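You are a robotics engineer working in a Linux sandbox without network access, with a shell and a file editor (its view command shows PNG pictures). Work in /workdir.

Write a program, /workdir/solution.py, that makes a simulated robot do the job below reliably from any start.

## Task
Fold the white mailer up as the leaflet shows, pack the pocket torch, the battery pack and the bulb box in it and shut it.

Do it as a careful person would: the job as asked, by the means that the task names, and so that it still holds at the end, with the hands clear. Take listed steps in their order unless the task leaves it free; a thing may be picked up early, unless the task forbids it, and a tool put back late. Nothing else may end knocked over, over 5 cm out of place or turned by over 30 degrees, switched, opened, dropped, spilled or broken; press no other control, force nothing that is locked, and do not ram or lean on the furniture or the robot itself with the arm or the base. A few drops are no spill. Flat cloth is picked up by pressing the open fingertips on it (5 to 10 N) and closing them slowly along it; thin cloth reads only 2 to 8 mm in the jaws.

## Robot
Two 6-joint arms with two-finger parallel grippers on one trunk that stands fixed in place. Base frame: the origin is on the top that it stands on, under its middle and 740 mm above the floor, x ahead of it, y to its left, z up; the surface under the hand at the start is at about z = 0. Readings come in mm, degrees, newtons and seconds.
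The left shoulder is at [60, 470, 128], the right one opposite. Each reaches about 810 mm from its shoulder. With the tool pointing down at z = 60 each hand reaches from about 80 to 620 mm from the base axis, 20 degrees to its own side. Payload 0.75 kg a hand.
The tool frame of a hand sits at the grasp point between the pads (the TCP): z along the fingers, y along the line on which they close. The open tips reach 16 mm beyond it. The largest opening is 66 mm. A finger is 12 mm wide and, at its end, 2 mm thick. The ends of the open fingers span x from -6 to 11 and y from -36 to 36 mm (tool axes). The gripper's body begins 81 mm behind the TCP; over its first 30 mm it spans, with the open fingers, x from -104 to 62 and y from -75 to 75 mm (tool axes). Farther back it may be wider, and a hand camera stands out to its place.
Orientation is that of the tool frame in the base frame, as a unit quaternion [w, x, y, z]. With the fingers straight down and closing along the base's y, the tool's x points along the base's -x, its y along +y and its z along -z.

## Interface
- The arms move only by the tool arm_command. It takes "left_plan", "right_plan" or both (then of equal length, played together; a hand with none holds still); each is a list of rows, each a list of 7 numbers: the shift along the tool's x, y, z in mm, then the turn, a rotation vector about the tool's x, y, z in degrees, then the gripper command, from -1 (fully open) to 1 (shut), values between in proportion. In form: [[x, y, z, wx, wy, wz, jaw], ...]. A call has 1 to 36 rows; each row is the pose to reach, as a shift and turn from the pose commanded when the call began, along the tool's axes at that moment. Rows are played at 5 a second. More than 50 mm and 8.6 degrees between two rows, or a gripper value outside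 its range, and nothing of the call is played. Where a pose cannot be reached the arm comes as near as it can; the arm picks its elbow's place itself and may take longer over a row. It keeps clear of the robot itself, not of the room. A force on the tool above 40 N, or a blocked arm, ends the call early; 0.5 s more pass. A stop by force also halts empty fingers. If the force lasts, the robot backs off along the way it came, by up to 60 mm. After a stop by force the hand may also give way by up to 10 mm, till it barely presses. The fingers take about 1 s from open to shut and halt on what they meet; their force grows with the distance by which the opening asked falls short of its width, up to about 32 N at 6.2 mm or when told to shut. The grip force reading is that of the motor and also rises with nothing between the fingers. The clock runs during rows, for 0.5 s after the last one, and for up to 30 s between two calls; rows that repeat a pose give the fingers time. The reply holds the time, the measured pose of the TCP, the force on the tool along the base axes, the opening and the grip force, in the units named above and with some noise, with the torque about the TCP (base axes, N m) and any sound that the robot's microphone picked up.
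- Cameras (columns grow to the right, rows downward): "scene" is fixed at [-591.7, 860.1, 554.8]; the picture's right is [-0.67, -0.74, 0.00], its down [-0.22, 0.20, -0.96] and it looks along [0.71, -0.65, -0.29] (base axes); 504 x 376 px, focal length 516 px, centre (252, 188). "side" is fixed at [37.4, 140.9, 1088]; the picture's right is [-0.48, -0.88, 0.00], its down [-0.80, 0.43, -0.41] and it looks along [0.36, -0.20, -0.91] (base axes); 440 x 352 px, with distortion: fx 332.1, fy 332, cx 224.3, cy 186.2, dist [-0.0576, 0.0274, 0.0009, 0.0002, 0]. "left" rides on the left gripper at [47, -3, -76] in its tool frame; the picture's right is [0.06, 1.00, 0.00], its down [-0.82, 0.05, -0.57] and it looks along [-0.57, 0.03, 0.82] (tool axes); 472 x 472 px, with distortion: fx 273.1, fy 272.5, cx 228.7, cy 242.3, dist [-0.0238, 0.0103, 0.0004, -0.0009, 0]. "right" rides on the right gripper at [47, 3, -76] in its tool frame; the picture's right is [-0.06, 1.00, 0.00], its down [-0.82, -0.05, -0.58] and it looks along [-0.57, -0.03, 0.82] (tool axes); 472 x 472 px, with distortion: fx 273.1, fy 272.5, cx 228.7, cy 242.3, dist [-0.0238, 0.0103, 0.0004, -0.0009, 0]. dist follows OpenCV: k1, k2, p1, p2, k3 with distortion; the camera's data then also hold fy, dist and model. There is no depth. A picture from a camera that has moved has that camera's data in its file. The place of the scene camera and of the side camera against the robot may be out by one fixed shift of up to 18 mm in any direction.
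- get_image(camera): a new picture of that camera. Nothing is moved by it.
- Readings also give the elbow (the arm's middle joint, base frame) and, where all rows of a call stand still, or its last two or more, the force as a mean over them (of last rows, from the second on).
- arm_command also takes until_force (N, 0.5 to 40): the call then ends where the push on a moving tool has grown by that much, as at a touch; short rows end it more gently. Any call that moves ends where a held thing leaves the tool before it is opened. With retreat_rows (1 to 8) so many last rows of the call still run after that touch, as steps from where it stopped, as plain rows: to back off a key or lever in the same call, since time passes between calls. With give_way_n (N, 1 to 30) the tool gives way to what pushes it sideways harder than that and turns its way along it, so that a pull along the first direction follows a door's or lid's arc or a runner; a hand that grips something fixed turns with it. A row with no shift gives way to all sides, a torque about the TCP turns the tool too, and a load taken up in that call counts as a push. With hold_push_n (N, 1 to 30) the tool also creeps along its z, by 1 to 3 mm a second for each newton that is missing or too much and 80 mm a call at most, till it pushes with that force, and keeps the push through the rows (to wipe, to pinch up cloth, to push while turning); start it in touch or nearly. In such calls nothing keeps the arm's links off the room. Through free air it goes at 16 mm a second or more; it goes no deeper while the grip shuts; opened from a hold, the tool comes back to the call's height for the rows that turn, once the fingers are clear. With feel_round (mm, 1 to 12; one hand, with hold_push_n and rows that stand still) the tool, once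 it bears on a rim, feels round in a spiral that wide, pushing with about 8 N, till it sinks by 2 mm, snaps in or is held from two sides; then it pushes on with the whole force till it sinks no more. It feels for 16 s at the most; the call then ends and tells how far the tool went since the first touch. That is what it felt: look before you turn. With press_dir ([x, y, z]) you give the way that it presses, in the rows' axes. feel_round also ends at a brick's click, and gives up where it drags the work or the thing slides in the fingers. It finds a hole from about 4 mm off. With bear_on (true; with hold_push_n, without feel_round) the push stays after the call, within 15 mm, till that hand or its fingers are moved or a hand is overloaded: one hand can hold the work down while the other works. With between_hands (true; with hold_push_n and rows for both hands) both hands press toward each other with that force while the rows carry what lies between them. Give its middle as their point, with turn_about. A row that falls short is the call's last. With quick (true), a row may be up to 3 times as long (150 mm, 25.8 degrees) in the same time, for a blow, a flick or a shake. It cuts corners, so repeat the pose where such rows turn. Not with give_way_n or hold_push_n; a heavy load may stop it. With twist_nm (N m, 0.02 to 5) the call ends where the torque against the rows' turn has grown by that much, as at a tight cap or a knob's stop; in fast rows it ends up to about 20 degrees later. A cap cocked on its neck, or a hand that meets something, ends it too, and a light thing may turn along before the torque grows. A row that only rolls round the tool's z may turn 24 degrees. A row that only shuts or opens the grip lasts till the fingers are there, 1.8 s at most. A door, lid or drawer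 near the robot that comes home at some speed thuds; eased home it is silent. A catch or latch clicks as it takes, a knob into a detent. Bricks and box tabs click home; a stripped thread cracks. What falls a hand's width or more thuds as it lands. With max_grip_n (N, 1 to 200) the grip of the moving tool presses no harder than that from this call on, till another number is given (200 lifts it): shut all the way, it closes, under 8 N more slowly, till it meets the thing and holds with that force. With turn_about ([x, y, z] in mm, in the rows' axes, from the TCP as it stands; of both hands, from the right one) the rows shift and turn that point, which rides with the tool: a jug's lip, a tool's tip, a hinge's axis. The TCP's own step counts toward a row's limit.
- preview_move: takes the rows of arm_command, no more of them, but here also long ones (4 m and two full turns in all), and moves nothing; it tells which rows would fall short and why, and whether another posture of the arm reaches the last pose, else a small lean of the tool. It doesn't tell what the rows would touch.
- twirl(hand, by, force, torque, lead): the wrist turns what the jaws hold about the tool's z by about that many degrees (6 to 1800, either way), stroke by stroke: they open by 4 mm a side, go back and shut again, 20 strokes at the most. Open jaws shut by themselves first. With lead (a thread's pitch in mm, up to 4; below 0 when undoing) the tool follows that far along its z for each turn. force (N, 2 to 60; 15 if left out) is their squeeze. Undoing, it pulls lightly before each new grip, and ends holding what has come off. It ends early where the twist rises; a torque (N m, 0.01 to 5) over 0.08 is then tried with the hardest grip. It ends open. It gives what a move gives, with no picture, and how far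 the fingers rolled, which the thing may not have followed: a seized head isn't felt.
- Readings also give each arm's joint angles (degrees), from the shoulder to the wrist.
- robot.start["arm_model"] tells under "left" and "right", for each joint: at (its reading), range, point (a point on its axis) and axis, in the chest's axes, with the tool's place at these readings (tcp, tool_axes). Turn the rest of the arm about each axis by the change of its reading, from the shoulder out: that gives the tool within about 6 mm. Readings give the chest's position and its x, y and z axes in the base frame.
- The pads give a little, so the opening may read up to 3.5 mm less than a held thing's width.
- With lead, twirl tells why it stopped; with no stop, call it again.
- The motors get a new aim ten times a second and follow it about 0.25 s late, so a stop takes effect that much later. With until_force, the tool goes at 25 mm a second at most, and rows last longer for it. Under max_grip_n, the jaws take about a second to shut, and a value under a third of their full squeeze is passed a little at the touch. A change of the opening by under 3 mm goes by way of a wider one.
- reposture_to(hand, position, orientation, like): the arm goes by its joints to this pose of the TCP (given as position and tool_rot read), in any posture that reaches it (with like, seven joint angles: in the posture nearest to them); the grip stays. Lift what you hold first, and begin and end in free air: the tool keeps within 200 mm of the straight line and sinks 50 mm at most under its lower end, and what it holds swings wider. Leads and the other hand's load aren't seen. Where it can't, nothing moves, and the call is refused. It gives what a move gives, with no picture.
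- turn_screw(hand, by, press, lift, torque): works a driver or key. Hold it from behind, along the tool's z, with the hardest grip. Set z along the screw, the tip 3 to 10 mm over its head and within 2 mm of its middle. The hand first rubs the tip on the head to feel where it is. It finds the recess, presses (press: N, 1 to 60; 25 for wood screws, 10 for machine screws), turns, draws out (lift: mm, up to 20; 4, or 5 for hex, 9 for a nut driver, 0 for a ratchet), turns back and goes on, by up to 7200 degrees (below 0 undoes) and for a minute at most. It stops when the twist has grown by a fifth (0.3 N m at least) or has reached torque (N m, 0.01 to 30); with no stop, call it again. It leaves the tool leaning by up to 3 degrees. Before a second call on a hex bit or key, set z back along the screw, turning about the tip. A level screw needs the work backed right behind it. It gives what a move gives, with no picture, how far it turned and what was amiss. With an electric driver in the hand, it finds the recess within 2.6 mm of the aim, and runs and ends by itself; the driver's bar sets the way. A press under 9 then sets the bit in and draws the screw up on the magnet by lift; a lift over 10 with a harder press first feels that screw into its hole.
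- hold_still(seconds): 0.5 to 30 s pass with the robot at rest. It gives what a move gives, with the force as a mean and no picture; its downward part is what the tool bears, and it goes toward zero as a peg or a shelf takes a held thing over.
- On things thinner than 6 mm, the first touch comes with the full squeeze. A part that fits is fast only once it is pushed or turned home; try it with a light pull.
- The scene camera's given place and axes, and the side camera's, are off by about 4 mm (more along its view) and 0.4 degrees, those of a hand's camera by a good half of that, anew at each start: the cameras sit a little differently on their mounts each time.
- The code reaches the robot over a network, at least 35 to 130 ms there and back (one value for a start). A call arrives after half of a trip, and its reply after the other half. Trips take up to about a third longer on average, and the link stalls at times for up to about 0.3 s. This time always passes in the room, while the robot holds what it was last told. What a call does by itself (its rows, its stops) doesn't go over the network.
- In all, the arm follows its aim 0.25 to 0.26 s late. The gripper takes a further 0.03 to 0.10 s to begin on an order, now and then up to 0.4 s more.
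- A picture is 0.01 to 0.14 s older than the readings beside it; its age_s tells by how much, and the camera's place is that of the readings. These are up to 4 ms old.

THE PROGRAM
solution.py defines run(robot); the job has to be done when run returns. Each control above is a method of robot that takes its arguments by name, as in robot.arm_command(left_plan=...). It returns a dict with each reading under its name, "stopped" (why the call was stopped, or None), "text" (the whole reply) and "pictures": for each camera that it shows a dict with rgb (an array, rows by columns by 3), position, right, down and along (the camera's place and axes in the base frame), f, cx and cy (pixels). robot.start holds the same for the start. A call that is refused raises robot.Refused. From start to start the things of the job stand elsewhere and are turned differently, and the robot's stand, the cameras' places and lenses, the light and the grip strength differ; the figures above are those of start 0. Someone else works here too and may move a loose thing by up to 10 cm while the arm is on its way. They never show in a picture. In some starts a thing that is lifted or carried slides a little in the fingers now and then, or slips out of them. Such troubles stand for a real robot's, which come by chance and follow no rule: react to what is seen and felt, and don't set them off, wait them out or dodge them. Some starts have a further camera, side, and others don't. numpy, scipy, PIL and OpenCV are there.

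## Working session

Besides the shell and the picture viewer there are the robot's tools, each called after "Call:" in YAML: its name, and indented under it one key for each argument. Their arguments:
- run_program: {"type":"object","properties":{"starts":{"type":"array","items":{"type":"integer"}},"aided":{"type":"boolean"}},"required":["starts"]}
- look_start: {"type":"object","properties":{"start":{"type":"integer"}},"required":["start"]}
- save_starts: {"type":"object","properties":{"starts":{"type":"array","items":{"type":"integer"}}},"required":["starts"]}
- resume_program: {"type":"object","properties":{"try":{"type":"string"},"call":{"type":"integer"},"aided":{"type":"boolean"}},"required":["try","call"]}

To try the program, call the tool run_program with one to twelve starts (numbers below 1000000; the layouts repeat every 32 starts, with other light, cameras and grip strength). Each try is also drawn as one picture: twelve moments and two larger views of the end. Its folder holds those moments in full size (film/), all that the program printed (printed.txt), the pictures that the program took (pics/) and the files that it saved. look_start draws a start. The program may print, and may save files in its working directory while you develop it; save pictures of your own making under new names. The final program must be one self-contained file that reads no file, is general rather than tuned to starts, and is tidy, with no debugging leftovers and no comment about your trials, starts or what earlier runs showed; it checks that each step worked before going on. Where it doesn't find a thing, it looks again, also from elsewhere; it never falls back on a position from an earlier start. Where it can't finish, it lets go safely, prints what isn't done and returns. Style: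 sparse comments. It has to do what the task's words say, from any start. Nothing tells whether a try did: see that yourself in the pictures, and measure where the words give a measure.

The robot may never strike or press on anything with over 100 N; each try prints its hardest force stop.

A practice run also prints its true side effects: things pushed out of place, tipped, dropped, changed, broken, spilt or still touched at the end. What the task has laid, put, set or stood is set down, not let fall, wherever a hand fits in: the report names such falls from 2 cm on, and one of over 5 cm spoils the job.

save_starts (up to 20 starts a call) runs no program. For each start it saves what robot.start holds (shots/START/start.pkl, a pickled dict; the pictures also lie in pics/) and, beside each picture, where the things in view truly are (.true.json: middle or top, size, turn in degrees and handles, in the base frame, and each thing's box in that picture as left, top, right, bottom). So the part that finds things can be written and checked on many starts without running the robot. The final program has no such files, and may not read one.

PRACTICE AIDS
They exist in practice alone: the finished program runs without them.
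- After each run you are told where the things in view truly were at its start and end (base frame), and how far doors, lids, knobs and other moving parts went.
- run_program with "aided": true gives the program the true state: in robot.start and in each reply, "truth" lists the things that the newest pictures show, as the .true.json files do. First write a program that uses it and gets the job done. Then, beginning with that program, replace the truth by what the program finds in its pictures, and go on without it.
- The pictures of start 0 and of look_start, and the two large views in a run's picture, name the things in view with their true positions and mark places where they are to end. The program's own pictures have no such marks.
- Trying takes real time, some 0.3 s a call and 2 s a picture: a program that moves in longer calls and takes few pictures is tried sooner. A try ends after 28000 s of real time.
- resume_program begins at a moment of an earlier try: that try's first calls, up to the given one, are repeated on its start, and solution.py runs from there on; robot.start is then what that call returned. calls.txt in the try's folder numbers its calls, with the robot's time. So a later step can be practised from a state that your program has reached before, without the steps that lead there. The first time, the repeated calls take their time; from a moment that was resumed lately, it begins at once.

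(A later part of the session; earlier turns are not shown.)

```bash
cd /workdir; cat src/d_arm.py
```

```text
# ---------------------------------------------------------------- arms

JOINTS = [0, 1, 3, 4, 5, 6]
UPPER_ARM, FOREARM, HAND = np.array([59.55, 0, 300]), 300, 199.7
JOINT_DRAG = np.array([.33, .57, .42, .18, .1, .3])      # degrees that a joint trails its command
JOINT_GIVE = np.array([0, .152, .147, .9, .45, 0])       # degrees a N m
BODY = np.array([[0, -48, -103, 27], [0, 0, -108, 30], [0, 48, -103, 27], [-42, 0, -110, 26], [-78, 0, -108, 27],
                 [48, 0, -82, 15], [0, 0, -155, 35], [0, 0, -200, 40]], float)
WALL = -600
FINGER = np.array([[4, 1, 11, 6], [3, 3, -2, 11], [1, 6, -22, 18], [0, 8, -52, 26]], float)


class Arm:
    """Joint angles are as read; adding offset to them gives the true posture."""

    def __init__(self, start, name):
        model = start['arm_model'][name]
        self.name, self.limits = name, np.array(model['range'])[JOINTS]
        self.root, self.sense = model['point'][1] + np.round(start['chest position']), np.sign(model['axis'][0][2])
        self.offset, self.bias, self.way = np.zeros((3, 6))
        self.mount = self.given_mount = inv(read_pose(start, name)) @ camera_pose(start['pictures'][name])
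        self.read(start)
        self.want, self.sent, self.opening, self.press = self.q, None, 66, 0
        self.holds, self.load = None, np.zeros((0, 4))

    def links(self, q):
        A = rot(EZ * self.sense * q[0])
        B, C = A @ rot(EY * q[1]), A @ rot(EY * (q[1] + q[2]))
        D = C @ rot(EZ * self.sense * q[3])
        R = D @ rot(EY * q[4]) @ rot(EZ * self.sense * q[5])
        elbow = self.root + B @ UPPER_ARM
        wrist = elbow + C[:, 2] * FOREARM
        turn_axes = [self.sense * EZ, A[:, 1], A[:, 1], self.sense * C[:, 2], D[:, 1], self.sense * R[:, 2]]
        return pose(R, wrist + R[:, 2] * HAND), elbow, wrist, turn_axes

    def true_pose(self, q):
        return self.links(q + self.offset)[0]

    def postures(self, T):
        """Both wrist postures for a pose, and how much the arm falls short of it."""
        w = T[:3, 3] - T[:3, 2] * HAND - self.root
        d, u, lean = norm(w), norm(UPPER_ARM), deg(np.arctan2(UPPER_ARM[0], UPPER_ARM[2]))
        turn = deg(np.arctan2(w[1], w[0]))
        bend = deg(np.arccos(np.clip((d * d - u * u - FOREARM ** 2) / (2 * u * FOREARM), -1, 1)))
        lift = deg(np.arccos(w[2] / d) - np.arctan2(FOREARM * sin(bend), u + FOREARM * cos(bend))) - lean
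        W = (rot(EZ * turn) @ rot(EY * (lift + bend + lean))).T @ T[:3, :3]
        a, b, c = deg([np.arctan2(W[1, 2], W[0, 2]), np.arccos(np.clip(W[2, 2], -1, 1)), np.arctan2(W[2, 1], -W[2, 0])])
        s = self.sense
        return [np.array([s * turn, lift, bend + lean, wrap(s * a + k), b * cos(k), wrap(s * c + k)])
                for k in (0, 180)], d - u - FOREARM + 8

    def as_read(self, T, near):
        return min(self.postures(T)[0], key=lambda q: np.abs(q - near)[3:].sum())

    def heel(self, q):
        """The bend of the upper arm, which swings backward when the hand comes near."""
        return self.root + UPPER_ARM[2] * np.array([sin(q[1]) * cos(q[0]), self.sense * sin(q[1]) * sin(q[0]), cos(q[1])])

    def room(self, q):
        return min(*(q - self.limits[:, 0]), *(self.limits[:, 1] - q), self.heel(q)[1] - WALL - 62)

    def solve(self, T, near):
        q = self.as_read(T, near + self.offset) - self.offset
        if self.postures(T)[1] > 0 or self.room(q) < 2:
            raise Trouble(f'the {self.name} hand cannot reach {np.round(T[:3, 3])}')
        return q

    def line(self, poses, q, mm, degrees):
        path, A = [q], self.true_pose(q)
        for B in poses:
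            n = int(np.ceil(max(1, *np.divide(gap(A, B), (mm, degrees)))))
            for i in range(n):
                path.append(self.solve(blend(A, B, (i + 1) / n), path[-1]))
            A = B

    def read(self, reply):
        self.q = self.as_read(read_pose(reply, self.name), np.array(reply[self.name + '_joint angles'])[JOINTS])
        self.force = np.array(reply.get(self.name + '_mean force', reply[self.name + '_ft_force']))
        self.width = reply[self.name + '_width']

    @property
    def at(self):
        return self.true_pose(self.q)

    @property
    def goal(self):
        return self.true_pose(self.want)

    def command(self, q):
        """The pose to send so that the soft joints come to rest at q, pressing down as told."""
        self.way, self.want = np.clip(self.way + (q - self.want) * 10, -1, 1), q
        T, elbow, wrist, turn_axes = self.links(q)
        pivots = [self.root, self.root, elbow, elbow, wrist, wrist]
        masses = [(1, .3 * self.root + .7 * elbow, .8), (2, elbow + (wrist - elbow) / 3, .32),
                  (3, wrist + (elbow - wrist) / 6, .41), (4, apply(T, [0, 0, -147]), .12), (5, apply(T, [-10, 0, -95]), .7),
                  (5, apply(T, [4, 0, 16]), -self.press / 9.81)]
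        load = [sum(np.cross(c - pivots[i], EZ * 9.81e-3 * m) @ turn_axes[i] for k, c, m in masses if k >= i)
                for i in range(6)]
        return self.links(q + JOINT_GIVE * load + self.bias + JOINT_DRAG * self.way)[0]

    def spheres(self, q, fingers=None):
        """The hand and the forearm as spheres, with 'all' of the fingers, their 'roots' or none of them."""
        T, elbow, wrist, _ = self.links(q + self.offset)
        finger = FINGER[{'all': 0, 'roots': 2, None: 4}[fingers]:] + [0, self.opening / 2, 0, 0]
        hand = np.r_[BODY, finger, finger * [1, -1, 1, 1], self.load[:None if fingers == 'all' else 0]]
        arm = [[*(wrist + (elbow - wrist) * t), 36] for t in np.linspace(.2, 1, 5)] + [[*self.heel(q), 48]]
        return np.r_[np.c_[apply(T, hand[:, :3]), hand[:, 3]], arm]


class Rig:
    """Moves both arms and keeps them clear of each other and of what stands about."""

    def __init__(self, robot):
        self.robot = robot
        self.arms = self.left, self.right = [Arm(robot.start, name) for name in ('left', 'right')]
        self.M, self.angles, self.clicks = np.eye(4), {}, 0
        self.fixtures = np.array([[0, 0, z, 48 if z < 100 else 35] for z in range(20, 700, 40)]
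                                 + [[*a.root[:2], z, r] for a in self.arms for z, r in ((0, 95), (90, 65))], float)

    def other(self, arm):
        return self.right if arm is self.left else self.left

    def call(self, name, **args):
        reply = getattr(self.robot, name)(**args)
        if 'left_position' in reply:
            for arm in self.arms:
                arm.read(reply)
        self.clicks += ''.join(re.findall('heard:.*', reply.get('text', ''))).count('click')
        return reply

    def card(self, *changes, but=(), wary=0):
        """Spheres on the raised parts of the mailer, as it is and with each change of its creases."""
        keep = np.array([name not in but for name in PANELS])[GRID_PANEL]
        P = np.concatenate([folded({**self.angles, **c}, GRID_PANEL[keep], GRID_AT[keep]) for c in ({}, *changes)])
        P = np.unique(np.round(P[P[:, 2] > 8] / 6), axis=0) * 6
        return np.c_[apply(self.M, P), 3 + wary * P[:, 2]]

    def clearance(self, arm, path, around, fingers):
        around, out = np.r_[self.fixtures, around], []
        for q in path:
            S = arm.spheres(q, fingers)
            low = (S[:, 2] - S[:, 3])[:None if fingers == 'all' else len(BODY)]
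            out.append(min(distance(S, around), low.min() - 14, (S[:, 1] - S[:, 3]).min() - WALL))
        return np.array(out)

    def choose(self, arm, options, around=None, fingers=None, limit=60, costs=None):
        """Of the options (lists of poses), the number of the easiest one and its path in the joints."""
        mate, ranked = self.other(arm), []
        around = mate.spheres(mate.q, 'all') if around is None else around
        for k, poses in enumerate(options):
            for q in arm.postures(poses[0])[0]:
                try:
                    path = arm.line(poses, q - arm.offset, 25, 8)
                except Trouble:
                    continue
                cost = (np.abs(path[0] - arm.want).sum() / 60 + max(0, np.abs(np.diff(path, axis=0)).max() - 14)
                        + max(0, 10 - min(map(arm.room, path))) + max(0, 14 - np.abs(path[:, 4]).min()))
                ranked.append((cost + (0 if costs is None else costs[k]), k, path))
        best = (limit, None, None)
        for cost, k, path in sorted(ranked, key=lambda r: r[0]):
            if cost < best[0]:
                cost += 1.5 * max(0, 20 - self.clearance(arm, path, around, fingers).min())
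                best = min(best, (cost, k, path), key=lambda r: r[0])
        if best[1] is None:
            raise Trouble(f'the {arm.name} hand has no way to work at {np.round(options[0][-1][:3, 3])}')
        self.cost = best[0]
        return best[1:]

    def route(self, arm, q):
        """Postures to pass on the way to q, each leg straight in the joints."""
        def lifted(near):
            found = [[]]
            for dz, back in itertools.product((50, 110, 180), (0, 80, -80)):
                T = raised(arm.true_pose(near), dz)
                T[:2, 3] += back * unit(arm.root[:2] - T[:2, 3])
                try:
                    found.append([arm.solve(T, near)])
                except Trouble:
                    pass
            return found

        def shortfall(a, b):
            key = a.tobytes() + b.tobytes()
            if key not in legs:
                t = np.linspace(0, 1, int(np.abs(b - a).max() / 6) + 8)
                clear = self.clearance(arm, a + (b - a) * t[:, None], around, 'all')
                allowed = np.minimum(20, np.minimum(max(clear[0] - 3, -30) + 200 * t * (clear[0] < 20),
                                                    max(clear[-1] - 3, -30) + 200 * (1 - t) * (clear[-1] < 20)))
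                legs[key] = max(0, (allowed - clear).max())
            return legs[key]

        mate = self.other(arm)
        legs, best, around = {}, (np.inf, None), np.r_[self.card(wary=.06), mate.spheres(mate.q, 'all')]
        for a, b in sorted(itertools.product(lifted(arm.q), lifted(q)), key=lambda ab: len(ab[0] + ab[1])):
            way = [arm.q, *a, *b, q]
            best = min(best, (sum(map(shortfall, way, way[1:])), way[1:]), key=lambda r: r[0])
            if best[0] == 0:
                break
        return best[1]

    def jump(self, arm, q):
        arm.sent = arm.command(q)
        x, y, z, w = Rotation.from_matrix(arm.sent[:3, :3]).as_quat().tolist()
        reply = self.call('reposture_to', hand=arm.name, position=arm.sent[:3, 3].tolist(), orientation=[w, x, y, z],
                          like=np.insert(q, 2, 0).tolist())
        self.check(reply)

    def check(self, reply):
        if reply['stopped'] or 'out of reach' in reply['text'] or 'short by' in reply['text']:
            for arm in self.arms:
                arm.want, arm.sent, arm.press = arm.q, None, 0
            raise Trouble(reply['stopped'] or 'a move fell short')

    def go(self, arm, q, opening=None):
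        """Takes the hand through free air to a posture."""
        if opening is not None and opening < arm.opening:
            self.grip(arm, opening)
        for step in self.route(arm, q):
            self.jump(arm, step)
        if opening is not None and opening > arm.opening:
            self.grip(arm, opening)

    def play(self, arm, path, openings=None, **extras):
        """Takes the arm through the postures, with an opening for each."""
        if arm.sent is None:
            self.jump(arm, arm.q)
        rows, done = [(arm.sent, arm.opening)], 1
        for q, arm.opening in zip(path, openings or [arm.opening] * len(path)):
            A, B = rows[-1][0], arm.command(q)
            n = int(np.ceil(max(1, *np.divide(gap(A, B), (49, 8.4)))))
            rows += [(blend(A, B, (i + 1) / n), arm.opening) for i in range(n)]
        while done < len(rows):
            batch = rows[done:done + 36]
            steps = [(inv(arm.sent) @ T, opening) for T, opening in batch]
            plan = [np.r_[D[:3, 3], rotvec(D[:3, :3]), 1 - w / 33].tolist() for D, w in steps]
            arm.sent = batch[-1][0]
            reply = self.call('arm_command', **{arm.name + '_plan': plan}, **extras)
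            slipped = re.search(r'row (\d+).*left the tool', reply['stopped'] or '')
            if slipped and not arm.holds:
                done += max(1, int(slipped[1]) - 1)
                self.jump(arm, arm.q)
            else:
                self.check(reply)
                done += 36
        arm.want = path[-1]

    def move(self, arm, *poses, openings=None, mm=12, degrees=4, rest=0, **extras):
        path, widths = [arm.want], [arm.opening]
        for T, width in zip(poses, openings or widths * len(poses)):
            leg = list(arm.line([T], path[-1], mm, degrees)[1:])
            path, widths = path + leg, widths + list(np.linspace(widths[-1], width, len(leg) + 1)[1:])
        self.play(arm, path[1:] + path[-1:] * rest, widths[1:] + widths[-1:] * rest, **extras)

    def follow(self, arm, poses, **extras):
        """Takes the hand through the poses, one pose a row."""
        self.play(arm, arm.line(poses, arm.want, 999, 999)[1:], **extras)

    def grip(self, arm, opening, **extras):
        self.play(arm, [arm.want], [opening], **extras)

    def bear(self, arm, force):
        arm.press = force
        self.play(arm, [arm.want])

    def settle(self, arm, tolerance=1.0):
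        for _ in range(2):
            if gap(arm.at, arm.goal)[0] < tolerance:
                break
            error = arm.want - arm.q
            big = np.abs(error) > .06
            arm.bias += error * big * np.where(error * arm.way > 0, 1, .5)
            arm.way = np.where(big, np.sign(error), arm.way)
            self.play(arm, [arm.want] * 2)

    def insist(self, arm, T, most=20):
        """Pushes on till the hand is at the pose in spite of what resists it."""
        more = np.zeros(3)
        for _ in range(2):
            more += (T - arm.at)[:3, 3]
            self.move(arm, pose(None, more * min(1, most / norm(more))) @ T, mm=4, rest=1)

    def picture(self, arm):
        cam = self.call('get_image', camera=arm.name)['pictures'][arm.name]
        q = arm.as_read(camera_pose(cam) @ inv(arm.given_mount), arm.q)
        return View(cam, arm.true_pose(q) @ arm.mount, q)
```

```bash
cd /workdir; cat src/e_look.py
```

```text
# ---------------------------------------------------------------- finding things

CENTRE = np.array([0, 54, 0])
TABLE_X, TABLE_Y, CELL = np.arange(0, 701, 5), np.arange(-560, 341, 5), 5
WIDE = (40, 30, 20, 14, 8, 5, 3)
LOOKOUTS = [(380, -370), (420, -130), (330, 140), (230, -420), (520, -380), (200, 150), (480, 130), (250, -150)]


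def item_spheres(name, place):
    length, width, _ = ITEMS[name][0]
    return np.c_[apply(place, np.outer(np.linspace(-.5, .5, 4), EX) * (length - width * .6)), np.full(4, width * .62)]


class Eyes(Rig):
    """Keeps track of the mailer, the items and the free part of the table."""

    def __init__(self, robot):
        super().__init__(robot)
        self.items, self.free = {}, np.zeros((len(TABLE_X), len(TABLE_Y)))

    def note(self, what):
        pass

    def nearer(self, point):
        return self.left if point[1] > -30 else self.right

    def bearing(self, arm, point):
        return deg(np.arctan2(*(point - arm.root)[1::-1]))

    def stand(self, arm, poses, costs=None):
        mate = self.other(arm)
        around = np.r_[self.card(wary=.1), mate.spheres(mate.q, 'all')]
        _, path = self.choose(arm, [[T, T] for T in poses], around, 'all', 40, costs)
        self.go(arm, path[0], None if arm.holds else 66)

    def park(self, arm):
        side = np.sign(arm.root[1])
        if side * arm.goal[1, 3] < 350 or arm.goal[2, 3] < 150:
            self.stand(arm, [tool(aim(-20 * side, 0, roll), [340, 380 * side, 170]) for roll in (0, 90, -90)])

    def gazes(self, arm, point, distance, turn, tilt):
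        """Hand poses with the camera on a line to the point."""
        C = back(pose(aim(self.bearing(arm, point) + turn, tilt), point), distance)
        return [C @ pose(rot(EZ * spin)) @ inv(arm.mount) for spin in range(0, 360, 45)]

    def overlook(self, x, y):
        point = np.array([x, y, 0])
        arm = self.nearer(point)
        if not self.other(arm).holds:
            self.park(self.other(arm))
        self.stand(arm, [T for tilt in (10, 22) for T in self.gazes(arm, point, 400, 0, tilt)], np.repeat([0, 3], 8))
        return self.picture(arm)

    def find_mailer(self):
        scene = self.call('get_image', camera='scene')['pictures']['scene']
        turns = range(0, 360, 5)
        score, self.M = View(scene, camera_pose(scene)).locate(self.angles, planar(300, -100, 0), 350, turns)
        for x, y in [np.clip(apply(self.M, CENTRE)[:2], (200, -330), (420, 200))] + LOOKOUTS[:3]:
            score, M = self.overlook(x, y).locate(self.angles, planar(x, y, 0), 250, turns)
            self.note(f'view found {score:.2f}')
            if score > .45:
                self.M = M
                return
        raise Trouble('the mailer is not in sight')

    def calibration_shots(self, arm):
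        target, shots = apply(self.M, CENTRE), []
        target += unit((arm.root - target) * [1, 1, 0]) * np.clip(norm(arm.root - target) - 520, 0, 130)
        self.park(self.other(arm))
        for tilt, roll, reach in ((12, 0, 260), (15, 70, 220), (25, 140, 230), (25, -140, 230), (15, -70, 220)):
            turns = [aim(self.bearing(arm, target), tilt + more, roll) for more in (0, 12, -20)]
            try:
                self.stand(arm, [pose(R, target - R @ apply(arm.mount, EZ * (reach + far))) for R in turns for far in (0, 30)])
            except Trouble:
                continue
            view = self.picture(arm)
            fit = max((Fit(view, M, {}, slide=(.01,) * 3, camera=(30, 6), reaches=WIDE + (3,))
                       for M in (self.M, view.locate({}, self.M, 130, range(-24, 25, 6))[1])), key=lambda f: f.score)
            self.note(f'view {fit.matched} {fit.share:.2f}')
            if fit.matched > 90 and fit.share > .7:
                covariance = 4 * fit.covariance[3:, 3:] + np.diag(np.repeat([.4, .1], 3) ** 2)
                shots.append((arm, view, fit.camera, np.linalg.inv(np.linalg.cholesky(covariance))))
        need(len(shots) > 2, f'the {arm.name} camera does not make out the blank')
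        return shots

    def calibrate(self):
        """Learns the joints' and cameras' errors from pictures of the flat blank."""
        shots = self.calibration_shots(self.right) + self.calibration_shots(self.left)
        shifts = [camera_shift([s[1] for s in shots if s[0] is arm], arm.given_mount) for arm in self.arms]
        spread = np.r_[np.tile([1, .6, .6, 2, 1.2, 3, .5, .5, .5, .25, .25, .25], 2), 30, 30, 8]

        def adopt(x):
            v = x * spread
            for arm, shift, own in zip(self.arms, shifts, v[:24].reshape(2, 12)):
                arm.offset, arm.mount = own[:6], pose(None, shift + own[6:9]) @ arm.given_mount @ pose(rot(own[9:]))
            return self.M @ planar(*v[24:])

        def errors(x):
            M = adopt(x)
            return np.concatenate([W @ delta(C, inv(M) @ arm.true_pose(view.posture) @ arm.mount)
                                   for arm, view, C, W in shots] + [x])

        best = least_squares(errors, np.zeros(len(spread)), loss='soft_l1', f_scale=2, max_nfev=20)
        agreed = best.cost < 7 * len(shots)
        self.M = adopt(best.x * agreed)
        self.note(f'cal {best.cost:.0f} {len(shots)} {self.left.offset} {self.right.offset}')
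        need(agreed, 'the pictures of the blank do not agree')

    def chart(self, views):
        """Notes how far each spot of the table is from anything on it, and where the leaflet stands."""
        cells, corner = grid(TABLE_X, TABLE_Y), (TABLE_X[0], TABLE_Y[0])
        blank = cv2.dilate(views[0].shadow(self.M, {}, corner, self.free.shape, CELL), np.ones((7, 7))) > 0
        bare = np.any([v.under((np.abs(v.green) < .09) * (v.robot == 0), cells) for v in views], 0)
        white = np.any([v.under(v.white, cells) > .3 for v in views], 0) & ~bare & ~blank
        self.free = CELL * cv2.distanceTransform(np.pad(bare | blank, 1).astype(np.uint8), cv2.DIST_L2, 5)[1:-1, 1:-1]
        white &= (cells[..., 0] > 380) & (np.abs(cells[..., 1] + 150) < 390)
        white = cv2.morphologyEx(cv2.morphologyEx(white.astype(np.uint8), cv2.MORPH_CLOSE, np.ones((3, 3))),
                                 cv2.MORPH_OPEN, np.ones((11, 11)))
        foot = [(TABLE_X[column.argmax()], y) for column, y in zip(white.T[::5], TABLE_Y[::5]) if column.any()]
        self.fixtures = np.r_[self.fixtures, np.reshape([(x + 20 + .4 * z, y, z, 20) for x, y in foot
                                                         for z in range(0, 270, 33)], (-1, 4))]
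        self.note(f'view leaflet {np.array(foot[::3]).tolist()}')

    def spot(self, name, views, limit=.3):
        """Notes where the views show an item, or forgets its place."""
        near = self.items.pop(name, self.M)
        found = [(misfit + gap(near, P)[0] / 1000, P) for view in views for misfit, P in view.find(name)
                 if misfit < limit and P[1, 3] < TABLE_Y[-1]]
        if found:
            self.items[name] = min(found, key=lambda f: f[0])[1]
        return bool(found)

    def seek(self, name):
        need(name in self.items or any(self.spot(name, [self.overlook(*xy)])
                                       for xy in sorted(LOOKOUTS, key=lambda xy: (xy[1] > 0) != (name == TORCH))),
             f'the {name} is not in sight')

    def take_stock(self):
        self.find_mailer()
        self.calibrate()
        views = [self.overlook(*xy) for xy in LOOKOUTS[2::-1]]
        self.chart(views)
        for name in ITEMS:
            self.spot(name, views)
            self.note(f'item {name}')

    def adopt(self, fit, names=()):
        if fit.good:
            self.M, self.angles = fit.M, fit.angles
        self.note(f'look {fit.matched} {fit.share:.2f} {fit.bare:.2f} ' + ' '.join(f'{n}~{fit.angles[n]:.0f}' for n in names))
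        return fit.good

    def look(self, arm):
        fit = Fit(self.picture(arm), self.M, self.angles)
        self.adopt(fit)
        need(not fit.wrong, 'the mailer is not where it was')

    def weigh(self, view, places, guesses, slide, reaches):
        """The best fit from any of the places, trying each guess at each named crease in turn."""
        free = dict.fromkeys(guesses, 8)
        fit = max((Fit(view, M, self.angles, free, slide, reaches=reaches) for M in places), key=lambda f: f.score)
        for name, values in guesses.items():
            others = [Fit(view, fit.M, {**fit.angles, name: a}, free, reaches=(24, 14, 8, 5, 3)) for a in values]
            fit = max([fit] + others, key=lambda f: f.score)
        return fit

    def viewpoint(self, arm, panels, distance, tilts):
        """Takes the hand to where its camera sees most of the mailer and of the named panels."""
        weight = 1 + 5 * np.isin(EDGE_PANEL, [list(PANELS).index(name) for name in panels])
        point, poses, seen = apply(self.M, (0, 0, 25) if self.angles.get('back') else CENTRE), [], []
        for turn, tilt in itertools.product(range(-90, 91, 30), tilts):
            poses += self.gazes(arm, point, distance, turn, tilt)
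            C = inv(self.M) @ poses[-1] @ arm.mount
            i, kind, *_ = in_sight(C[:3, 3], self.angles)
            P = apply(inv(C), folded(self.angles, EDGE_PANEL[i], EDGE_AT[i]))
            seen += [weight[i][(kind != FACE) & (norm(P[:, :2], axis=1) < .6 * P[:, 2])].sum()] * 8
        self.stand(arm, poses, 25 * (1 - np.array(seen) / max(seen)))

    def survey(self, arm, guesses=None, tilts=(12, 27, 42)):
        """Finds the mailer anew, and the angles of the creases that there are guesses for."""
        guesses = guesses or {}
        for distance in (260, 340, 410):
            self.viewpoint(arm, guesses, distance, tilts)
            view = self.picture(arm)
            places = self.M, view.locate(self.angles, self.M, 130, range(-36, 37, 6))[1]
            if self.adopt(self.weigh(view, places, guesses, (20, 20, 8), WIDE), guesses):
                return view
        raise Trouble('the mailer is not made out')
```

```bash
cd /workdir; cat src/f_hands.py
```

```text
# ---------------------------------------------------------------- holding and moving things

def on_flap(name, angles, radius, along, behind=3):
    """A point behind a flap's outer face, in the mailer's frame and clear of the table."""
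    a = angles.get(name, 0)
    p = apply(crease(name, angles), [radius * cos(a) + behind * sin(a), along, radius * sin(a) - behind * cos(a)])
    return np.r_[p[:2], max(p[2], 4.5)]


class Hands(Eyes):
    def __init__(self, robot):
        super().__init__(robot)
        self.hands = {1: self.left, -1: self.right}

    def arrive(self, arm, q, opening):
        self.go(arm, q, opening)
        self.settle(arm)
        self.look(arm)

    def hold(self, arm, work, spots, changes):
        """Presses the mailer down with both fingertips, out of the way of the other hand's work.

        A spot is (x, y, the way the hand points over the mailer)."""
        mate = self.other(arm)
        around = np.concatenate([self.card(*changes)] + [mate.spheres(q, 'all') for q in [mate.q, *work]])
        options = [tool(aim(azimuth, tilt, roll), [x, y, CARD + 5 * sin(tilt) - 1])
                   for (x, y, azimuth), tilt, roll in itertools.product(spots, (10, 20, 30, 40), (0, 180))]
        k, path = self.choose(arm, [[self.M @ raised(T, 25), self.M @ T] for T in options], around, 'roots')
        self.note(f'work hold {spots[k // 8]} {k % 8 // 2 * 10 + 10} {k % 2 * 180} cost {self.cost:.0f}')
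        self.arrive(arm, path[0], 66)
        self.move(arm, self.M @ options[k], mm=6)
        self.bear(arm, 18)

    def lift_off(self, arm):
        arm.press = 0
        self.move(arm, raised(arm.goal, 45))

    def work(self, arm, plan, variants, opening, moving=(), holder=None, fingers=None, costs=None):
        """Brings the hand to the start of the best variant of a plan, looks, and plans anew from there.

        A holder (spots, changes of the creases) has the other hand press the mailer down first."""
        mate = self.other(arm)
        around = np.r_[self.card(but=moving), mate.spheres(mate.q, 'all')[:0 if holder else None]]
        k, path = self.choose(arm, [plan(v) for v in variants], around, fingers, costs=costs)
        self.note(f'work {np.array(variants[k])} cost {self.cost:.0f}')
        if holder:
            self.hold(mate, path, *holder)
        self.arrive(arm, path[0], opening)
        return plan(variants[k])

    def across(self, name, bent, radius, along, lean, finger, inward=0):
        """Tool pose with a flap between the fingers, leaning along its crease."""
        angles = {**self.angles, **bent}
        P = self.M @ crease(name, angles) @ pose(rot(-EY * angles.get(name, 0)))
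        return P @ tool(axes([-cos(lean), -sin(lean), 0], finger * EZ), [radius, along, inward])

    def seize(self, side, wall, goal=None):
        """Holds the mailer by the front or side wall at one end, slides it to any goal, and frees the other hand."""
        def plan(variant):
            T = self.across(name, {name: 90}, 43, along, *variant, inward)
            way = [T] + [blend(self.M, goal, t) @ inv(self.M) @ T for t in np.linspace(.1, 1, 10) if goal is not None]
            return [back(T, 55), *way, back(way[-1], 60)]

        arm = self.hands[side]
        name, along, leans, inward = (('front', 25 * side, (30 * side, 18 * side), 0) if wall == 'front' else
                                      ('outer' + MARK[side], -18 * side, (-30 * side, -15 * side, -42 * side), 3.3))
        self.release(self.other(arm))
        if arm.holds == name and goal is None:
            return
        self.release(arm)
        self.park(self.other(arm))
        self.survey(arm)
        variants, card = list(itertools.product(leans, (1, -1))), self.card(wary=.04)
        room = [min(distance(np.c_[apply(T, BODY[:, :3]), BODY[:, 3]], card) for T in plan(v)[:2]) for v in variants]
        poses = self.work(arm, plan, variants, 30, PANELS, costs=2 * np.maximum(0, 20 - np.array(room)))
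        self.move(arm, *poses[:2], mm=10)
        self.grip(arm, 0, max_grip_n=22)
        arm.holds = name
        self.note(f'seized {arm.width}')
        need(abs(arm.width - 2.3 - 2 * inward) < 1.8 + inward / 2, f'the {arm.name} hand has missed the wall')
        if goal is not None:
            self.move(arm, *poses[2:-1], rest=2)
            self.M = goal
            self.note('carried#')

    def release(self, arm):
        if arm.holds in PANELS:
            arm.holds, arm.press = None, 0
            self.grip(arm, 26, max_grip_n=200)
            self.move(arm, back(arm.goal, 58), mm=20)

    def way_to(self, goal):
        """Places that take the flat blank to the goal, or near it, round what stands on the table."""
        low = self.fixtures[self.fixtures[:, 2] <= 20]
        things = np.concatenate([low] + [item_spheres(*item) for item in self.items.items()])
        weight = np.where(np.arange(len(things)) < len(low), .6, .05)
        start, end = (np.r_[apply(M, CENTRE)[:2], yaw_of(M)] for M in (self.M, goal))

        @functools.lru_cache(None)
        def crowding(*knot):
            apart = cdist(apply(planar(*knot), GRID_AT[::2] - CENTRE)[:, :2], things[:, :2]).min(0)
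            return weight * np.maximum(0, 28 + things[:, 3] - apart)

        def errors(x, last):
            knots = np.r_[[start], x.reshape(-1, 3)]
            return np.concatenate([np.diff(knots, axis=0).ravel() / 8, (knots[-1] - last) * [.4, .4, 3]]
                                  + [crowding(*knot) for knot in knots[1:]])

        ways, short = [], wrap(end[2] - start[2])
        for turn in [short] + [short - 360 * np.sign(short)] * int(abs(short) > 110):
            t, last = np.linspace(0, 1, 7 + int(abs(turn) / 12))[1:, None], np.r_[end[:2], start[2] + turn]
            knots = start + t * (last - start)
            knots[:, :2] += np.clip(4 * np.minimum(t, 1 - t), 0, min(1, abs(turn) / 60)) * ((255, -170) - knots[:, :2])
            ways.append(least_squares(errors, knots.ravel(), args=(last,), diff_step=1e-3, max_nfev=25))
        return [planar(*knot) @ pose(None, -CENTRE) for knot in min(ways, key=lambda w: w.cost).x.reshape(-1, 3)]

    def slide(self, arm, places):
        """Takes the flat blank through the places under both fingertips."""
        def plan(variant):
            T = tool(aim(variant[1], 0), [*variant[0], CARD - 1])
            return [raised(self.M @ T, 25), *[M @ T for M in [self.M, *places]]]

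        variants = list(itertools.product([(0, 54), (0, 0), (0, 110), (55, 20), (-55, 20)], range(0, 360, 45)))
        poses = self.work(arm, lambda k: plan(variants[k]), range(len(variants)), 66,
                          costs=[norm(np.subtract(spot, CENTRE[:2])) / 15 for spot, _ in variants])
        self.move(arm, *poses[:2], mm=6)
        self.bear(arm, 10)
        self.move(arm, *poses[2:], rest=2)
        self.M = places[-1]
        self.note('slid')
        self.lift_off(arm)

    def pick(self, name, lengthwise=False):
        """Picks an item up from the table, unless it is in a hand already, and gives that hand."""
        def plan(turn):
            T = self.items[name] @ tool(aim(turn + 90 * lengthwise, 0), [0, 0, 3.5 - height / 2])
            return [raised(T, 55), T]

        length, width, height = ITEMS[name][0]
        span = length if lengthwise else width
        for _ in range(7):
            for arm in self.arms:
                if arm.holds == name:
                    return arm
            self.seek(name)
            before = self.items[name]
            arm = self.nearer(before[:3, 3])
            mate = self.other(arm)
            self.park(mate)
            _, path = self.choose(arm, [plan(0), plan(180)], np.r_[self.card(), mate.spheres(mate.q, 'all')], 'roots')
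            self.go(arm, path[0], 66)
            self.settle(arm)
            if not self.spot(name, [self.picture(arm)]):
                continue
            self.note(f'item {name}')
            poses = min(plan(0), plan(180), key=lambda p: gap(p[0], arm.goal)[1])
            if max(np.divide(gap(poses[0], arm.goal), (14, 14))) > 1:
                continue
            opening = min(66, span + 24)
            self.move(arm, poses[0], raised(poses[1], 20), openings=[66, opening])
            self.settle(arm)
            self.move(arm, poses[1], mm=5, rest=1)
            self.grip(arm, 0, max_grip_n=22)
            self.note(f'gripped {arm.width}')
            if -5 < arm.width - span < 4:
                arm.holds, arm.load = name, item_spheres(name, inv(poses[1]) @ self.items.pop(name))
            else:
                self.grip(arm, opening, max_grip_n=200)
            self.move(arm, raised(poses[1], 45))
        raise Trouble(f'the {name} cannot be picked up')

    def set_down(self, arm, T, retreat):
        need(arm.width > 12, f'the {arm.holds} has slipped out')
        self.move(arm, back(T, 12), mm=10)
        self.move(arm, T, mm=3, rest=2)
        self.note(f'down {arm.width}')
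        arm.holds, arm.load = None, arm.load[:0]
        self.grip(arm, min(66, arm.width + 8), max_grip_n=200)
        self.move(arm, back(T, 15), mm=5)
        self.move(arm, back(T, retreat), mm=15)

    def put_aside(self, arm, keep_off):
        """Sets the item in the hand down on the nearest bare spot that is off the given spheres."""
        name, (length, _, height) = arm.holds, ITEMS[arm.holds][0]
        cells = grid(TABLE_X, TABLE_Y)[::3, ::3][self.free[::3, ::3] > length / 2 + 20]
        around = np.concatenate([keep_off] + [item_spheres(*item) + [0, 0, 0, 25] for item in self.items.items()])
        cells = cells[(cdist(cells, around[:, :3]) - around[:, 3]).min(1) > length / 2 + 12]
        cells = cells[np.argsort(norm(cells - arm.goal[:3, 3], axis=1))[:40]]
        need(len(cells), f'there is no room for the {name}')
        options = [tool(aim(self.bearing(arm, cell) + turn, 0), cell + 4.5 * EZ) for cell in cells for turn in (0, 90, -90)]
        k, path = self.choose(arm, [[raised(T, 45), T] for T in options], costs=np.arange(len(options)) / 30)
        self.go(arm, path[0])
        self.settle(arm)
        along = options[k][:3, :3] @ (arm.load[-1] - arm.load[0])[:3]
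        self.set_down(arm, options[k], 55)
        self.items[name] = pose(axes(EZ, np.cross(EZ, along)), cells[k // 3] + EZ * height / 2)
        self.note(f'item {name}')

    def recover(self):
        """Lets go of the mailer and takes both hands off it; an item stays in the hand."""
        for arm in self.arms:
            if arm.holds in PANELS or arm.width < 12:
                arm.holds, arm.load = None, arm.load[:0]
            arm.press = 0
            for way in (back(arm.at, 55), raised(arm.at, 55), back(arm.at, 25)):
                try:
                    if not arm.holds:
                        self.grip(arm, min(66, arm.width + 16), max_grip_n=200)
                    if arm.at[2, 3] < 240:
                        self.move(arm, way)
                    break
                except (Trouble, self.robot.Refused):
                    continue
```

```bash
cd /workdir; cat src/g_job.py
```

```text
# ---------------------------------------------------------------- the job

FRONT = ['front', 'front ear+', 'front ear-']
BACK = ['back', 'back ear+', 'back ear-', 'lid', 'tuck', 'wing+', 'wing-']
# where the hands reach best for the long walls, the side walls, the packing and the lid
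FOR_WALLS, FOR_SIDES = planar(225, -110, 0), planar(290, -90, 90)
FOR_PACKING, FOR_LID = planar(310, -20, 90), planar(310, 45, 90)
# place in the mailer, the hand's tilt away from the lid, its rolls, and whether it grips the item lengthwise
PACKING = {TORCH: ((12, 22), 22, (90, -90), False), BATTERY: ((22, -20), 3, (180,), True),
           BULB: ((-38, -16), 3, (180,), False)}


class Job(Hands):
    def bent(self, name):
        return self.angles.get(name, 0)

    def prise(self, arm, name, length, along, peak=40):
        """Raises a flat flap: one fingertip stands by its crease, the other pinches its cut edge and lifts it."""
        def plan(finger):
            H = self.M @ crease(name, self.angles)
            return [H @ tool(aim(180, tilt - a, 90 * finger), [length - 61, along, z], w, finger) for a, z, w in track]

        lifting = (0, 0, 0, 0, 0, 2, 5, 8, *np.linspace(12, peak, 7), *[peak] * 12)
        track = [(0, 25, 66), (0, .5, 66), (0, .5, 63), *[(a, .5, 60) for a in lifting]]
        for tilt in (2.4, 2.9, 2, 2.6, 3.2):
            if self.bent(name) > 9.5:
                return
            poses = self.work(arm, plan, (1, -1), 66, [name])
            self.move(arm, *poses[:2], mm=6)
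            self.bear(arm, 8)
            self.follow(arm, poses[2:10], openings=[45] * 8, max_grip_n=6)
            arm.press = 13
            self.follow(arm, poses[10:])
            self.note(f'prised {arm.width}')
            self.grip(arm, 66, max_grip_n=200)
            arm.press = 0
            self.move(arm, raised(poses[-1], 20), raised(poses[0], 45), degrees=8)
            self.settle(arm, 3)
            self.adopt(self.weigh(self.picture(arm), [self.M], {name: (12, 24)}, (12, 12, 4), WIDE[1:]), [name])
        need(self.bent(name) > 9.5, f'the {name} flap does not come up')

    def sweep(self, arm, track, moving, turns=(0,), rolls=(90, -90), leans=(0,), holder=None):
        """Poses that take a fingertip along a track of (point, crease frame, tilt, opening).

        The hand points against the frame's z, tilted toward its crease; a negative opening names the leading finger."""
        def plan(variant):
            turn, roll, lean = variant
            return [self.M @ tool(H[:3, :3] @ aim(180 + turn, tilt, roll) @ rot(EY * lean * sin(roll)), point, w, -sin(roll))
                    for point, H, tilt, w in track]

        return self.work(arm, plan, list(itertools.product(turns, rolls, leans)), abs(track[0][3]), moving, holder)

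    def wedge(self, name, bent, radius, along, tilt):
        """A row of a track that squeezes a flap toward its parent, with a fingertip behind each."""
        angles = {**self.angles, **bent}
        H, point = crease(name, angles), on_flap(name, angles, radius, along)
        return point, H, tilt, -max(0, (apply(inv(H), point)[2] + 2.5) / sin(tilt))

    def arc(self, name, along, rows, opening=0):
        H = crease(name, self.angles)
        return [(on_flap(name, {**self.angles, name: a}, r, along), H, tilt, opening) for a, r, tilt in rows]

    def lay_out(self):
        """Sets aside the items that are in the way and slides the blank to where both hands reach it."""
        for name in ITEMS:
            self.seek(name)
        for _ in range(5):
            way = self.way_to(FOR_WALLS)
            if max(np.divide(gap(self.M, way[-1]), (14, 5))) < 1:
                way = []
            walls_up = folded({'front': 90, 'back': 90}, GRID_PANEL, GRID_AT)[::2]
            swept = [(M, GRID_AT[::2], 18) for M in way] + [(way[-1] if way else self.M, GRID_AT[::2], 30)]
            swept += [(blend(FOR_WALLS, FOR_SIDES, t), walls_up, 22 + 8 * t) for t in np.linspace(0, 1, 9)]
            keep_off = np.concatenate([np.c_[apply(M, P), np.full(len(P), margin)] for M, P, margin in swept])
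            blocking = [name for name, P in self.items.items() if distance(item_spheres(name, P), keep_off) < 0]
            for name in [arm.holds for arm in self.arms if arm.holds] + blocking:
                self.put_aside(self.pick(name), keep_off)
            if not way:
                return
            self.park(self.left)
            self.survey(self.right)
            self.slide(self.right, self.way_to(FOR_WALLS) if blocking else way)
            self.survey(self.right)
        raise Trouble('the blank does not get to its place')

    def fold_front(self):
        arm, holder = self.right, self.left
        self.park(holder)
        self.survey(arm, {'front': (20, 55, 88)})
        if self.bent('front') < 80:
            self.prise(arm, 'front', 62.5, 40)
            rows = [(25, 85, 45), (0, 75, 45), (3, 53, 45)] + [(a, 53 - a / 25, 45) for a in (*range(15, 151, 15), 154)]
            holding = [(15, 38, -90)], [{'front': a} for a in (60, 120, 150)]
            poses = self.sweep(arm, self.arc('front', 30, rows), FRONT, (0, 20, -20), holder=holding)
            self.move(arm, *poses[:3], mm=6)
            self.move(arm, *poses[3:], mm=10)
            self.call('hold_still', seconds=10)
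            self.note('over')
            self.move(arm, *poses[:5:-1], raised(poses[0], 50), mm=15)
            self.angles.update({'front': 88, 'front ear+': -12, 'front ear-': -12})
            self.note('front done#')
            self.lift_off(holder)
            self.park(holder)
            self.survey(arm, {'front': (20, 55), 'front ear+': (), 'front ear-': ()})
        need(self.bent('front') > 78, 'the front wall does not stay up')

    def fold_back(self):
        arm, holder = self.left, self.right
        holding = [(143, -10, 180), (170, 0, 180)], [{'back': a} for a in range(30, 151, 20)]
        self.park(holder)
        self.survey(arm, {'back': (35, 70, 88), 'tuck': (20,)})
        if self.bent('back') < 45:
            self.prise(arm, 'tuck', 56.8, 0)
            rows = [(10, 240, 40), (0, 230, 40), (2, 205, 40)] + [(a, 204, max(40, 10 + a / 3)) for a in range(10, 141, 10)]
            poses = self.sweep(arm, self.arc('back', -20, rows, 66), BACK, (0, 20, -20), holder=holding)
            self.move(arm, *poses[:3], mm=6)
            self.move(arm, *poses[3:], mm=15, rest=12)
            self.note('over')
            self.move(arm, *poses[:10:-1], pose(None, self.M[:3, :3] @ [0, 170, 5]) @ poses[11], mm=15)
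            self.angles['back'], holding = 70, None
            self.note('raised#')
        if self.bent('back') < 80:
            rows = [(35, 110, 55), (50, 50, 55)] + [(a, 50 - a / 40, 55) for a in (*range(60, 151, 15), 154)]
            poses = self.sweep(arm, self.arc('back', -45, rows), BACK, (0, 15, -15), holder=holding)
            self.move(arm, *poses, mm=8)
            self.insist(arm, poses[-1])
            self.call('hold_still', seconds=10)
            self.note('dwelt')
            self.move(arm, *poses[:2:-1], poses[0], mm=12)
            self.angles['back'] = 88
            self.note('back done#')
            self.lift_off(holder)
            self.park(arm)
            self.survey(holder, {'back': (35, 65), 'lid': (), 'tuck': ()})
        need(self.bent('back') > 78, 'the back wall does not stay up')

    def bring(self, side, wall, goal):
        self.seize(side, wall, goal if max(np.divide(gap(self.M, goal), (20, 8))) > 1 else None)

    def fold_ears(self, side):
        arm, H = self.hands[side], crease('outer' + MARK[side], {})
        names = [f'{wall} ear{MARK[side]}' for wall in ('back', 'front')]
        self.bring(-side, 'front', FOR_SIDES)
        self.survey(arm, {'back': (), **dict.fromkeys(names, (0, 45, 85))})
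        for name, way, twist in zip(names, (side, -side), (22, 10)):
            if self.bent(name) > 65:
                continue
            track = [(on_flap(name, {**self.angles, name: a}, 38, 17 * way, 5),
                      H @ planar(0, 0, -way * np.interp(a, (0, 150), (-5, twist))), 52, 0)
                     for a in (-50, *range(-30, 136, 15), 145)]
            track.insert(0, (track[0][0] + [55 * side, 0, 40], *track[0][1:]))
            poses = self.sweep(arm, track, [name], (0, 10, -10), (90, -90, 180))
            self.move(arm, *poses, mm=8, rest=18)
            self.note('ear over')
            self.move(arm, *poses[:8:-1], back(poses[9], 50), mm=15)
            self.angles[name] = 86
            self.note('ear done#')
        self.survey(arm, {'back': (), **dict.fromkeys(names, (0, 45))})
        need(min(map(self.bent, names)) > 60, 'an ear does not stay in')

    def upright(self, arm, side):
        """Takes the lid by a wing and brings the back wall upright."""
        def plan(variant):
            A, B = (self.across('lid', {'back': a}, 55, -100 * side, *variant) for a in ((self.bent('back') + 90) / 2, 94))
            return [back(A, 65), A, B, back(B, 70)]

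        poses = self.work(arm, plan, list(itertools.product(-side * np.array([45, 60, 75]), (1, -1))), 66)
        self.move(arm, *poses[:3], openings=[66, 66, 6], mm=8, rest=6)
        self.grip(arm, 50)
        self.move(arm, poses[3], mm=20)
        self.angles['back'] = 88
        self.note('upright')
        self.survey(arm, {'back': ()})

    def fold_side(self, side):
        """Raises a side wall and rolls its inner half over, between the fingers, till the tabs are in their slots."""
        arm = self.hands[side]
        names = outer, rim, inner = [part + MARK[side] for part in ('outer', 'rim', 'inner')]
        self.seize(-side, 'front' if side < 0 else 'outer')
        self.survey(arm, {'back': (), inner: (14,)})
        if side < 0 and self.bent('back') < 87:
            self.upright(arm, side)
        self.prise(arm, inner, 60.7, -15 * side, 36)
        H = crease(outer, self.angles)

        def row(wall, top, flap, radius, tilt, opening):
            point = on_flap(inner, {outer: wall, rim: top, inner: flap}, radius, -20 * side)
            return point, H, tilt, -(min(66, (90.5 - side * point[0]) / cos(tilt)) if opening is None else opening)

        rise = [(0, 0, 25, 85, 40, 0), (0, 0, 0, 75, 40, 0), (0, 0, 3, 51, 40, 0), (0, 0, 20, 50, 40, 0),
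                (12, 8, 24, 49, 40, 0), *[(wall, 8, 26, 49, 42, 0) for wall in (25, 40, 55, 70, 82, 93)]]
        leave = [(wall, 0, 10, 49, 48, 0) for wall in (70, 45, 20)]
        roll = [(20, 3, 15, 8, 52, 0), (40, 3, 15, 8, 52, 0), (55, 3, 15, 8, 48, 20), (70, 3, 15, 8, 44, 50),
                (88, 3, 15, 8, 40, 66), (90, 25, 18, 9, 40, 66), (90, 50, 20, 11, 40, 66), (90, 75, 22, 14, 40, 66),
                (90, 100, 25, 19, 40, 66)]
        lower = [(90, 95, 40, 31, 32, None), (90, 90, 55, 42, 24, None), (90, 85, 72, 47, 17, None)]
        track = [row(*r) for r in rise + leave + roll + lower]
        track += [(np.array([side * (90.3 - w * cos(tilt) / 2), -20, 15 + w * sin(tilt) / 2]), H, tilt, 0)
                  for tilt, w in ((15, 20), (7, 14), (0, 10), (-6, 10))]
        poses, openings = self.sweep(arm, track, names), [abs(r[3]) for r in track]
        self.move(arm, *poses[:11], mm=8, rest=12)
        self.move(arm, *poses[11:15], mm=12)
        self.move(arm, *poses[15:19], openings=openings[15:19], mm=7)
        self.move(arm, *poses[19:23], openings=openings[19:23], mm=4, rest=15)
        self.note('rim')
        self.move(arm, *poses[23:26], openings=openings[23:26], mm=5)
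        self.note('rolled')
        self.clicks = 0
        for _ in range(5):
            self.move(arm, poses[-4], openings=[26], mm=5)
            self.grip(arm, 0, max_grip_n=200)
            self.move(arm, *poses[-3:], mm=3, degrees=2.5)
            self.note(f'turn {arm.width}')
            self.grip(arm, 26)
            if self.clicks >= 2:
                break
        self.move(arm, poses[-2], raised(poses[-2], 90), mm=15)
        self.note('side done#')
        need(self.clicks >= 2, 'the tabs of a side wall do not click home')
        self.angles.update(dict.fromkeys([*names, 'back ear' + MARK[side], 'front ear' + MARK[side], 'back', 'front'], 90))

    def packed(self, view, name):
        """Whether the view shows the item on the mailer's floor, clear of where the flaps go."""
        for _, P in view.find(name, CARD):
            S = item_spheres(name, inv(self.M) @ P)
            self.note(f'view packed {name} {S[:, :2].mean(0)}')
            if np.all(np.abs(S[:, :2] - (0, 4)) + .7 * S[:, 3:] < (70, 51)):
                return True
        return False

    def pack(self):
        if max(np.divide(gap(self.M, FOR_PACKING), (20, 8))) > 1:
            self.seize(-1, 'outer', FOR_PACKING)
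        for arm in self.arms:
            self.release(arm)
        for name, ((x, y), tilt, rolls, lengthwise) in PACKING.items():
            def plan(roll):
                T = self.M @ tool(aim(90, tilt, roll), [x, y + tilt / 10, CARD + 4.5 + tilt / 7])
                return [back(T, 100), T]

            if name in self.inside:
                continue
            if not any(arm.holds for arm in self.arms):
                arm = self.nearer(self.items.get(name, self.M)[:3, 3])
                self.park(self.other(arm))
                self.survey(arm, {'lid': ()})
            arm = self.pick(name, lengthwise)
            self.set_down(arm, self.work(arm, plan, rolls, None)[1], 100)
            self.inside.add(name)
            self.note('put#')
        self.park(self.left)
        view = self.survey(self.right, tilts=(4, 9))
        self.inside = {name for name in PACKING if self.packed(view, name)}
        need(len(self.inside) == len(PACKING), 'not all of the items are seen in the mailer')

    def bend_tuck(self):
        """Takes the tuck flap between the fingers and turns it over, with the lid leaning back."""
        def plan(variant):
            way = [self.across('tuck', {'lid': lid, 'tuck': tuck}, 11, 0, *variant) for lid, tuck in steps]
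            return [back(way[0], 85), *way, back(way[-1], 85)]

        arm = self.right
        self.bring(1, 'outer', FOR_LID)
        self.survey(arm, {'lid': (), 'tuck': (20, 56)})
        if self.bent('tuck') < 48:
            steps = [(self.bent('lid'), self.bent('tuck')), (-4, 40), (-8, 52), (-11, 65), (-13, 80), (-15, 95), (-16, 106),
                     (-6, 80), (3, 58)]
            poses = self.work(arm, plan, list(itertools.product((40, 50), (1, -1))), 40, ['lid', 'tuck'])
            self.move(arm, *poses[:2], mm=10)
            self.grip(arm, 0, max_grip_n=200)
            self.move(arm, *poses[2:8], mm=7, rest=20)
            self.note(f'tuck over {arm.width}#')
            self.move(arm, *poses[8:10], mm=10, degrees=6)
            self.grip(arm, 36)
            self.move(arm, poses[10], mm=15)
            self.angles['tuck'] = 57
            self.note('tuck done')
            self.survey(arm, {'lid': (), 'tuck': (20,)})
        need(self.bent('tuck') > 45, 'the tuck flap does not stay bent')

    def fold_wing(self, side):
        """Folds a wing onto the lid between the fingers; the lid gives way forward as it is pushed."""
        arm, name = self.hands[side], 'wing' + MARK[side]
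        self.bring(-side, 'outer', FOR_PACKING if side > 0 else FOR_LID)
        self.survey(arm, {'lid': (), name: (0, 50, 95)})
        if self.bent(name) < 88:
            self.bear(self.other(arm), 8)
            lids = np.interp(range(12), (1, 4), (self.bent('lid'), max(self.bent('lid'), 3)))
            track = [self.wedge(name, {name: a, 'lid': lid}, 44, 53 * side, min(120, 180 - a / 2))
                     for a, lid in zip((-15, -15, *range(0, 161, 20), 168), lids)]
            track[0] = (track[0][0] + track[0][1][:3, :3] @ [45, 0, -25], *track[0][1:])
            poses, openings = self.sweep(arm, track, [name], leans=side * np.array([15, 30, 42])), [abs(r[3]) for r in track]
            self.move(arm, *poses[1:], openings=openings[1:], mm=7)
            self.note('wing over')
            self.call('hold_still', seconds=5)
            self.move(arm, *poses[-2:5:-1], openings=openings[-2:5:-1], mm=15)
            self.move(arm, back(poses[6], 60), mm=15)
            self.angles[name] = 95
            self.note('wing done#')
            self.survey(arm, {'lid': (), name: (0, 50)})
        need(self.bent(name) > 84, 'a wing does not stay folded')

    def shut(self):
        """Squeezes the tuck flap toward the lid, steers it in behind the front wall and presses the lid down."""
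        arm = self.right
        self.release(self.left)
        self.park(self.left)
        self.survey(arm, {'lid': (0, 50), 'tuck': ()})
        start, tuck = self.bent('lid'), self.bent('tuck')
        steps = [(start, tuck, 116), (start, tuck, 116), (3, 80, 120), (8, 100, 124), (20, 112, 124),
                 *[(lid, 118, 124) for lid in (30, 40, 50, 58, 64, 69)]]
        track = [self.wedge('tuck', {'lid': max(lid, start), 'tuck': tuck}, 33, 0, tilt) for lid, tuck, tilt in steps]
        track[0] = (track[0][0] + track[0][1][:3, :3] @ [28, 0, -35], *track[0][1:])
        for lid, tilt in ((72, 126), (77, 138), (83, 150), (90, 165), (93, 168)):
            angles = {**self.angles, 'lid': lid}
            track.append((on_flap('lid', angles, 67, 0, 2.5), crease('tuck', angles), tilt, 62))
        poses, lag = self.sweep(arm, track, ['lid', 'tuck', 'wing+', 'wing-'], leans=(0, 15, 30, 45)), np.zeros(3)
        for i in range(1, len(poses)):
            self.move(arm, pose(None, lag) @ poses[i], openings=[abs(track[i][3])], mm=7, degrees=3)
            if 2 < i < 14:
                lag += .7 * (poses[i] - arm.at)[:3, 3]
                lag *= min(1, 14 / (norm(lag) + .01))
            self.note(f'shut {i} w{arm.width}' + '#' * (i in (7, 10)))
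        self.bear(arm, 8)
        self.call('hold_still', seconds=10)
        self.lift_off(arm)
        self.angles.update(lid=90, tuck=90)
        self.note('shut done#')
        self.survey(arm, {'lid': (50, 70)})
        need(self.bent('lid') > 84, 'the lid does not stay shut')

    def finish(self):
        self.recover()
        for arm in self.arms:
            if arm.holds:
                self.put_aside(arm, np.c_[apply(self.M, folded(self.angles, GRID_PANEL, GRID_AT)), np.full(len(GRID_AT), 20)])
            self.park(arm)

    def do(self):
        steps = [('finding the things', self.take_stock), ('laying the blank ready', self.lay_out),
                 ('the front wall', self.fold_front), ('the back wall', self.fold_back),
                 ('the left ears', lambda: self.fold_ears(1)), ('the right ears', lambda: self.fold_ears(-1)),
                 ('the right wall', lambda: self.fold_side(-1)), ('the left wall', lambda: self.fold_side(1)),
                 ('packing', self.pack), ('the left wing', lambda: self.fold_wing(1)), ('the tuck flap', self.bend_tuck),
                 ('the right wing', lambda: self.fold_wing(-1)), ('shutting', self.shut)]
        self.inside, failures = set(), 0
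        while steps and failures < 4:
            try:
                self.note(f'STEP {steps[0][0]}')
                steps[0][1]()
                steps, failures = steps[1:], 0
            except (Trouble, self.robot.Refused) as trouble:
                print(f'At {steps[0][0]}: {trouble}')
                self.note(f'TROUBLE {trouble}#')
                failures += 1
                self.recover()
        print('Not done: ' + ', '.join(what for what, _ in steps) if steps else 'The mailer is folded, packed and shut.')
        try:
            self.finish()
        except (Trouble, self.robot.Refused) as trouble:
            print(f'At taking the hands away: {trouble}')


def run(robot):
    Job(robot).do()
```

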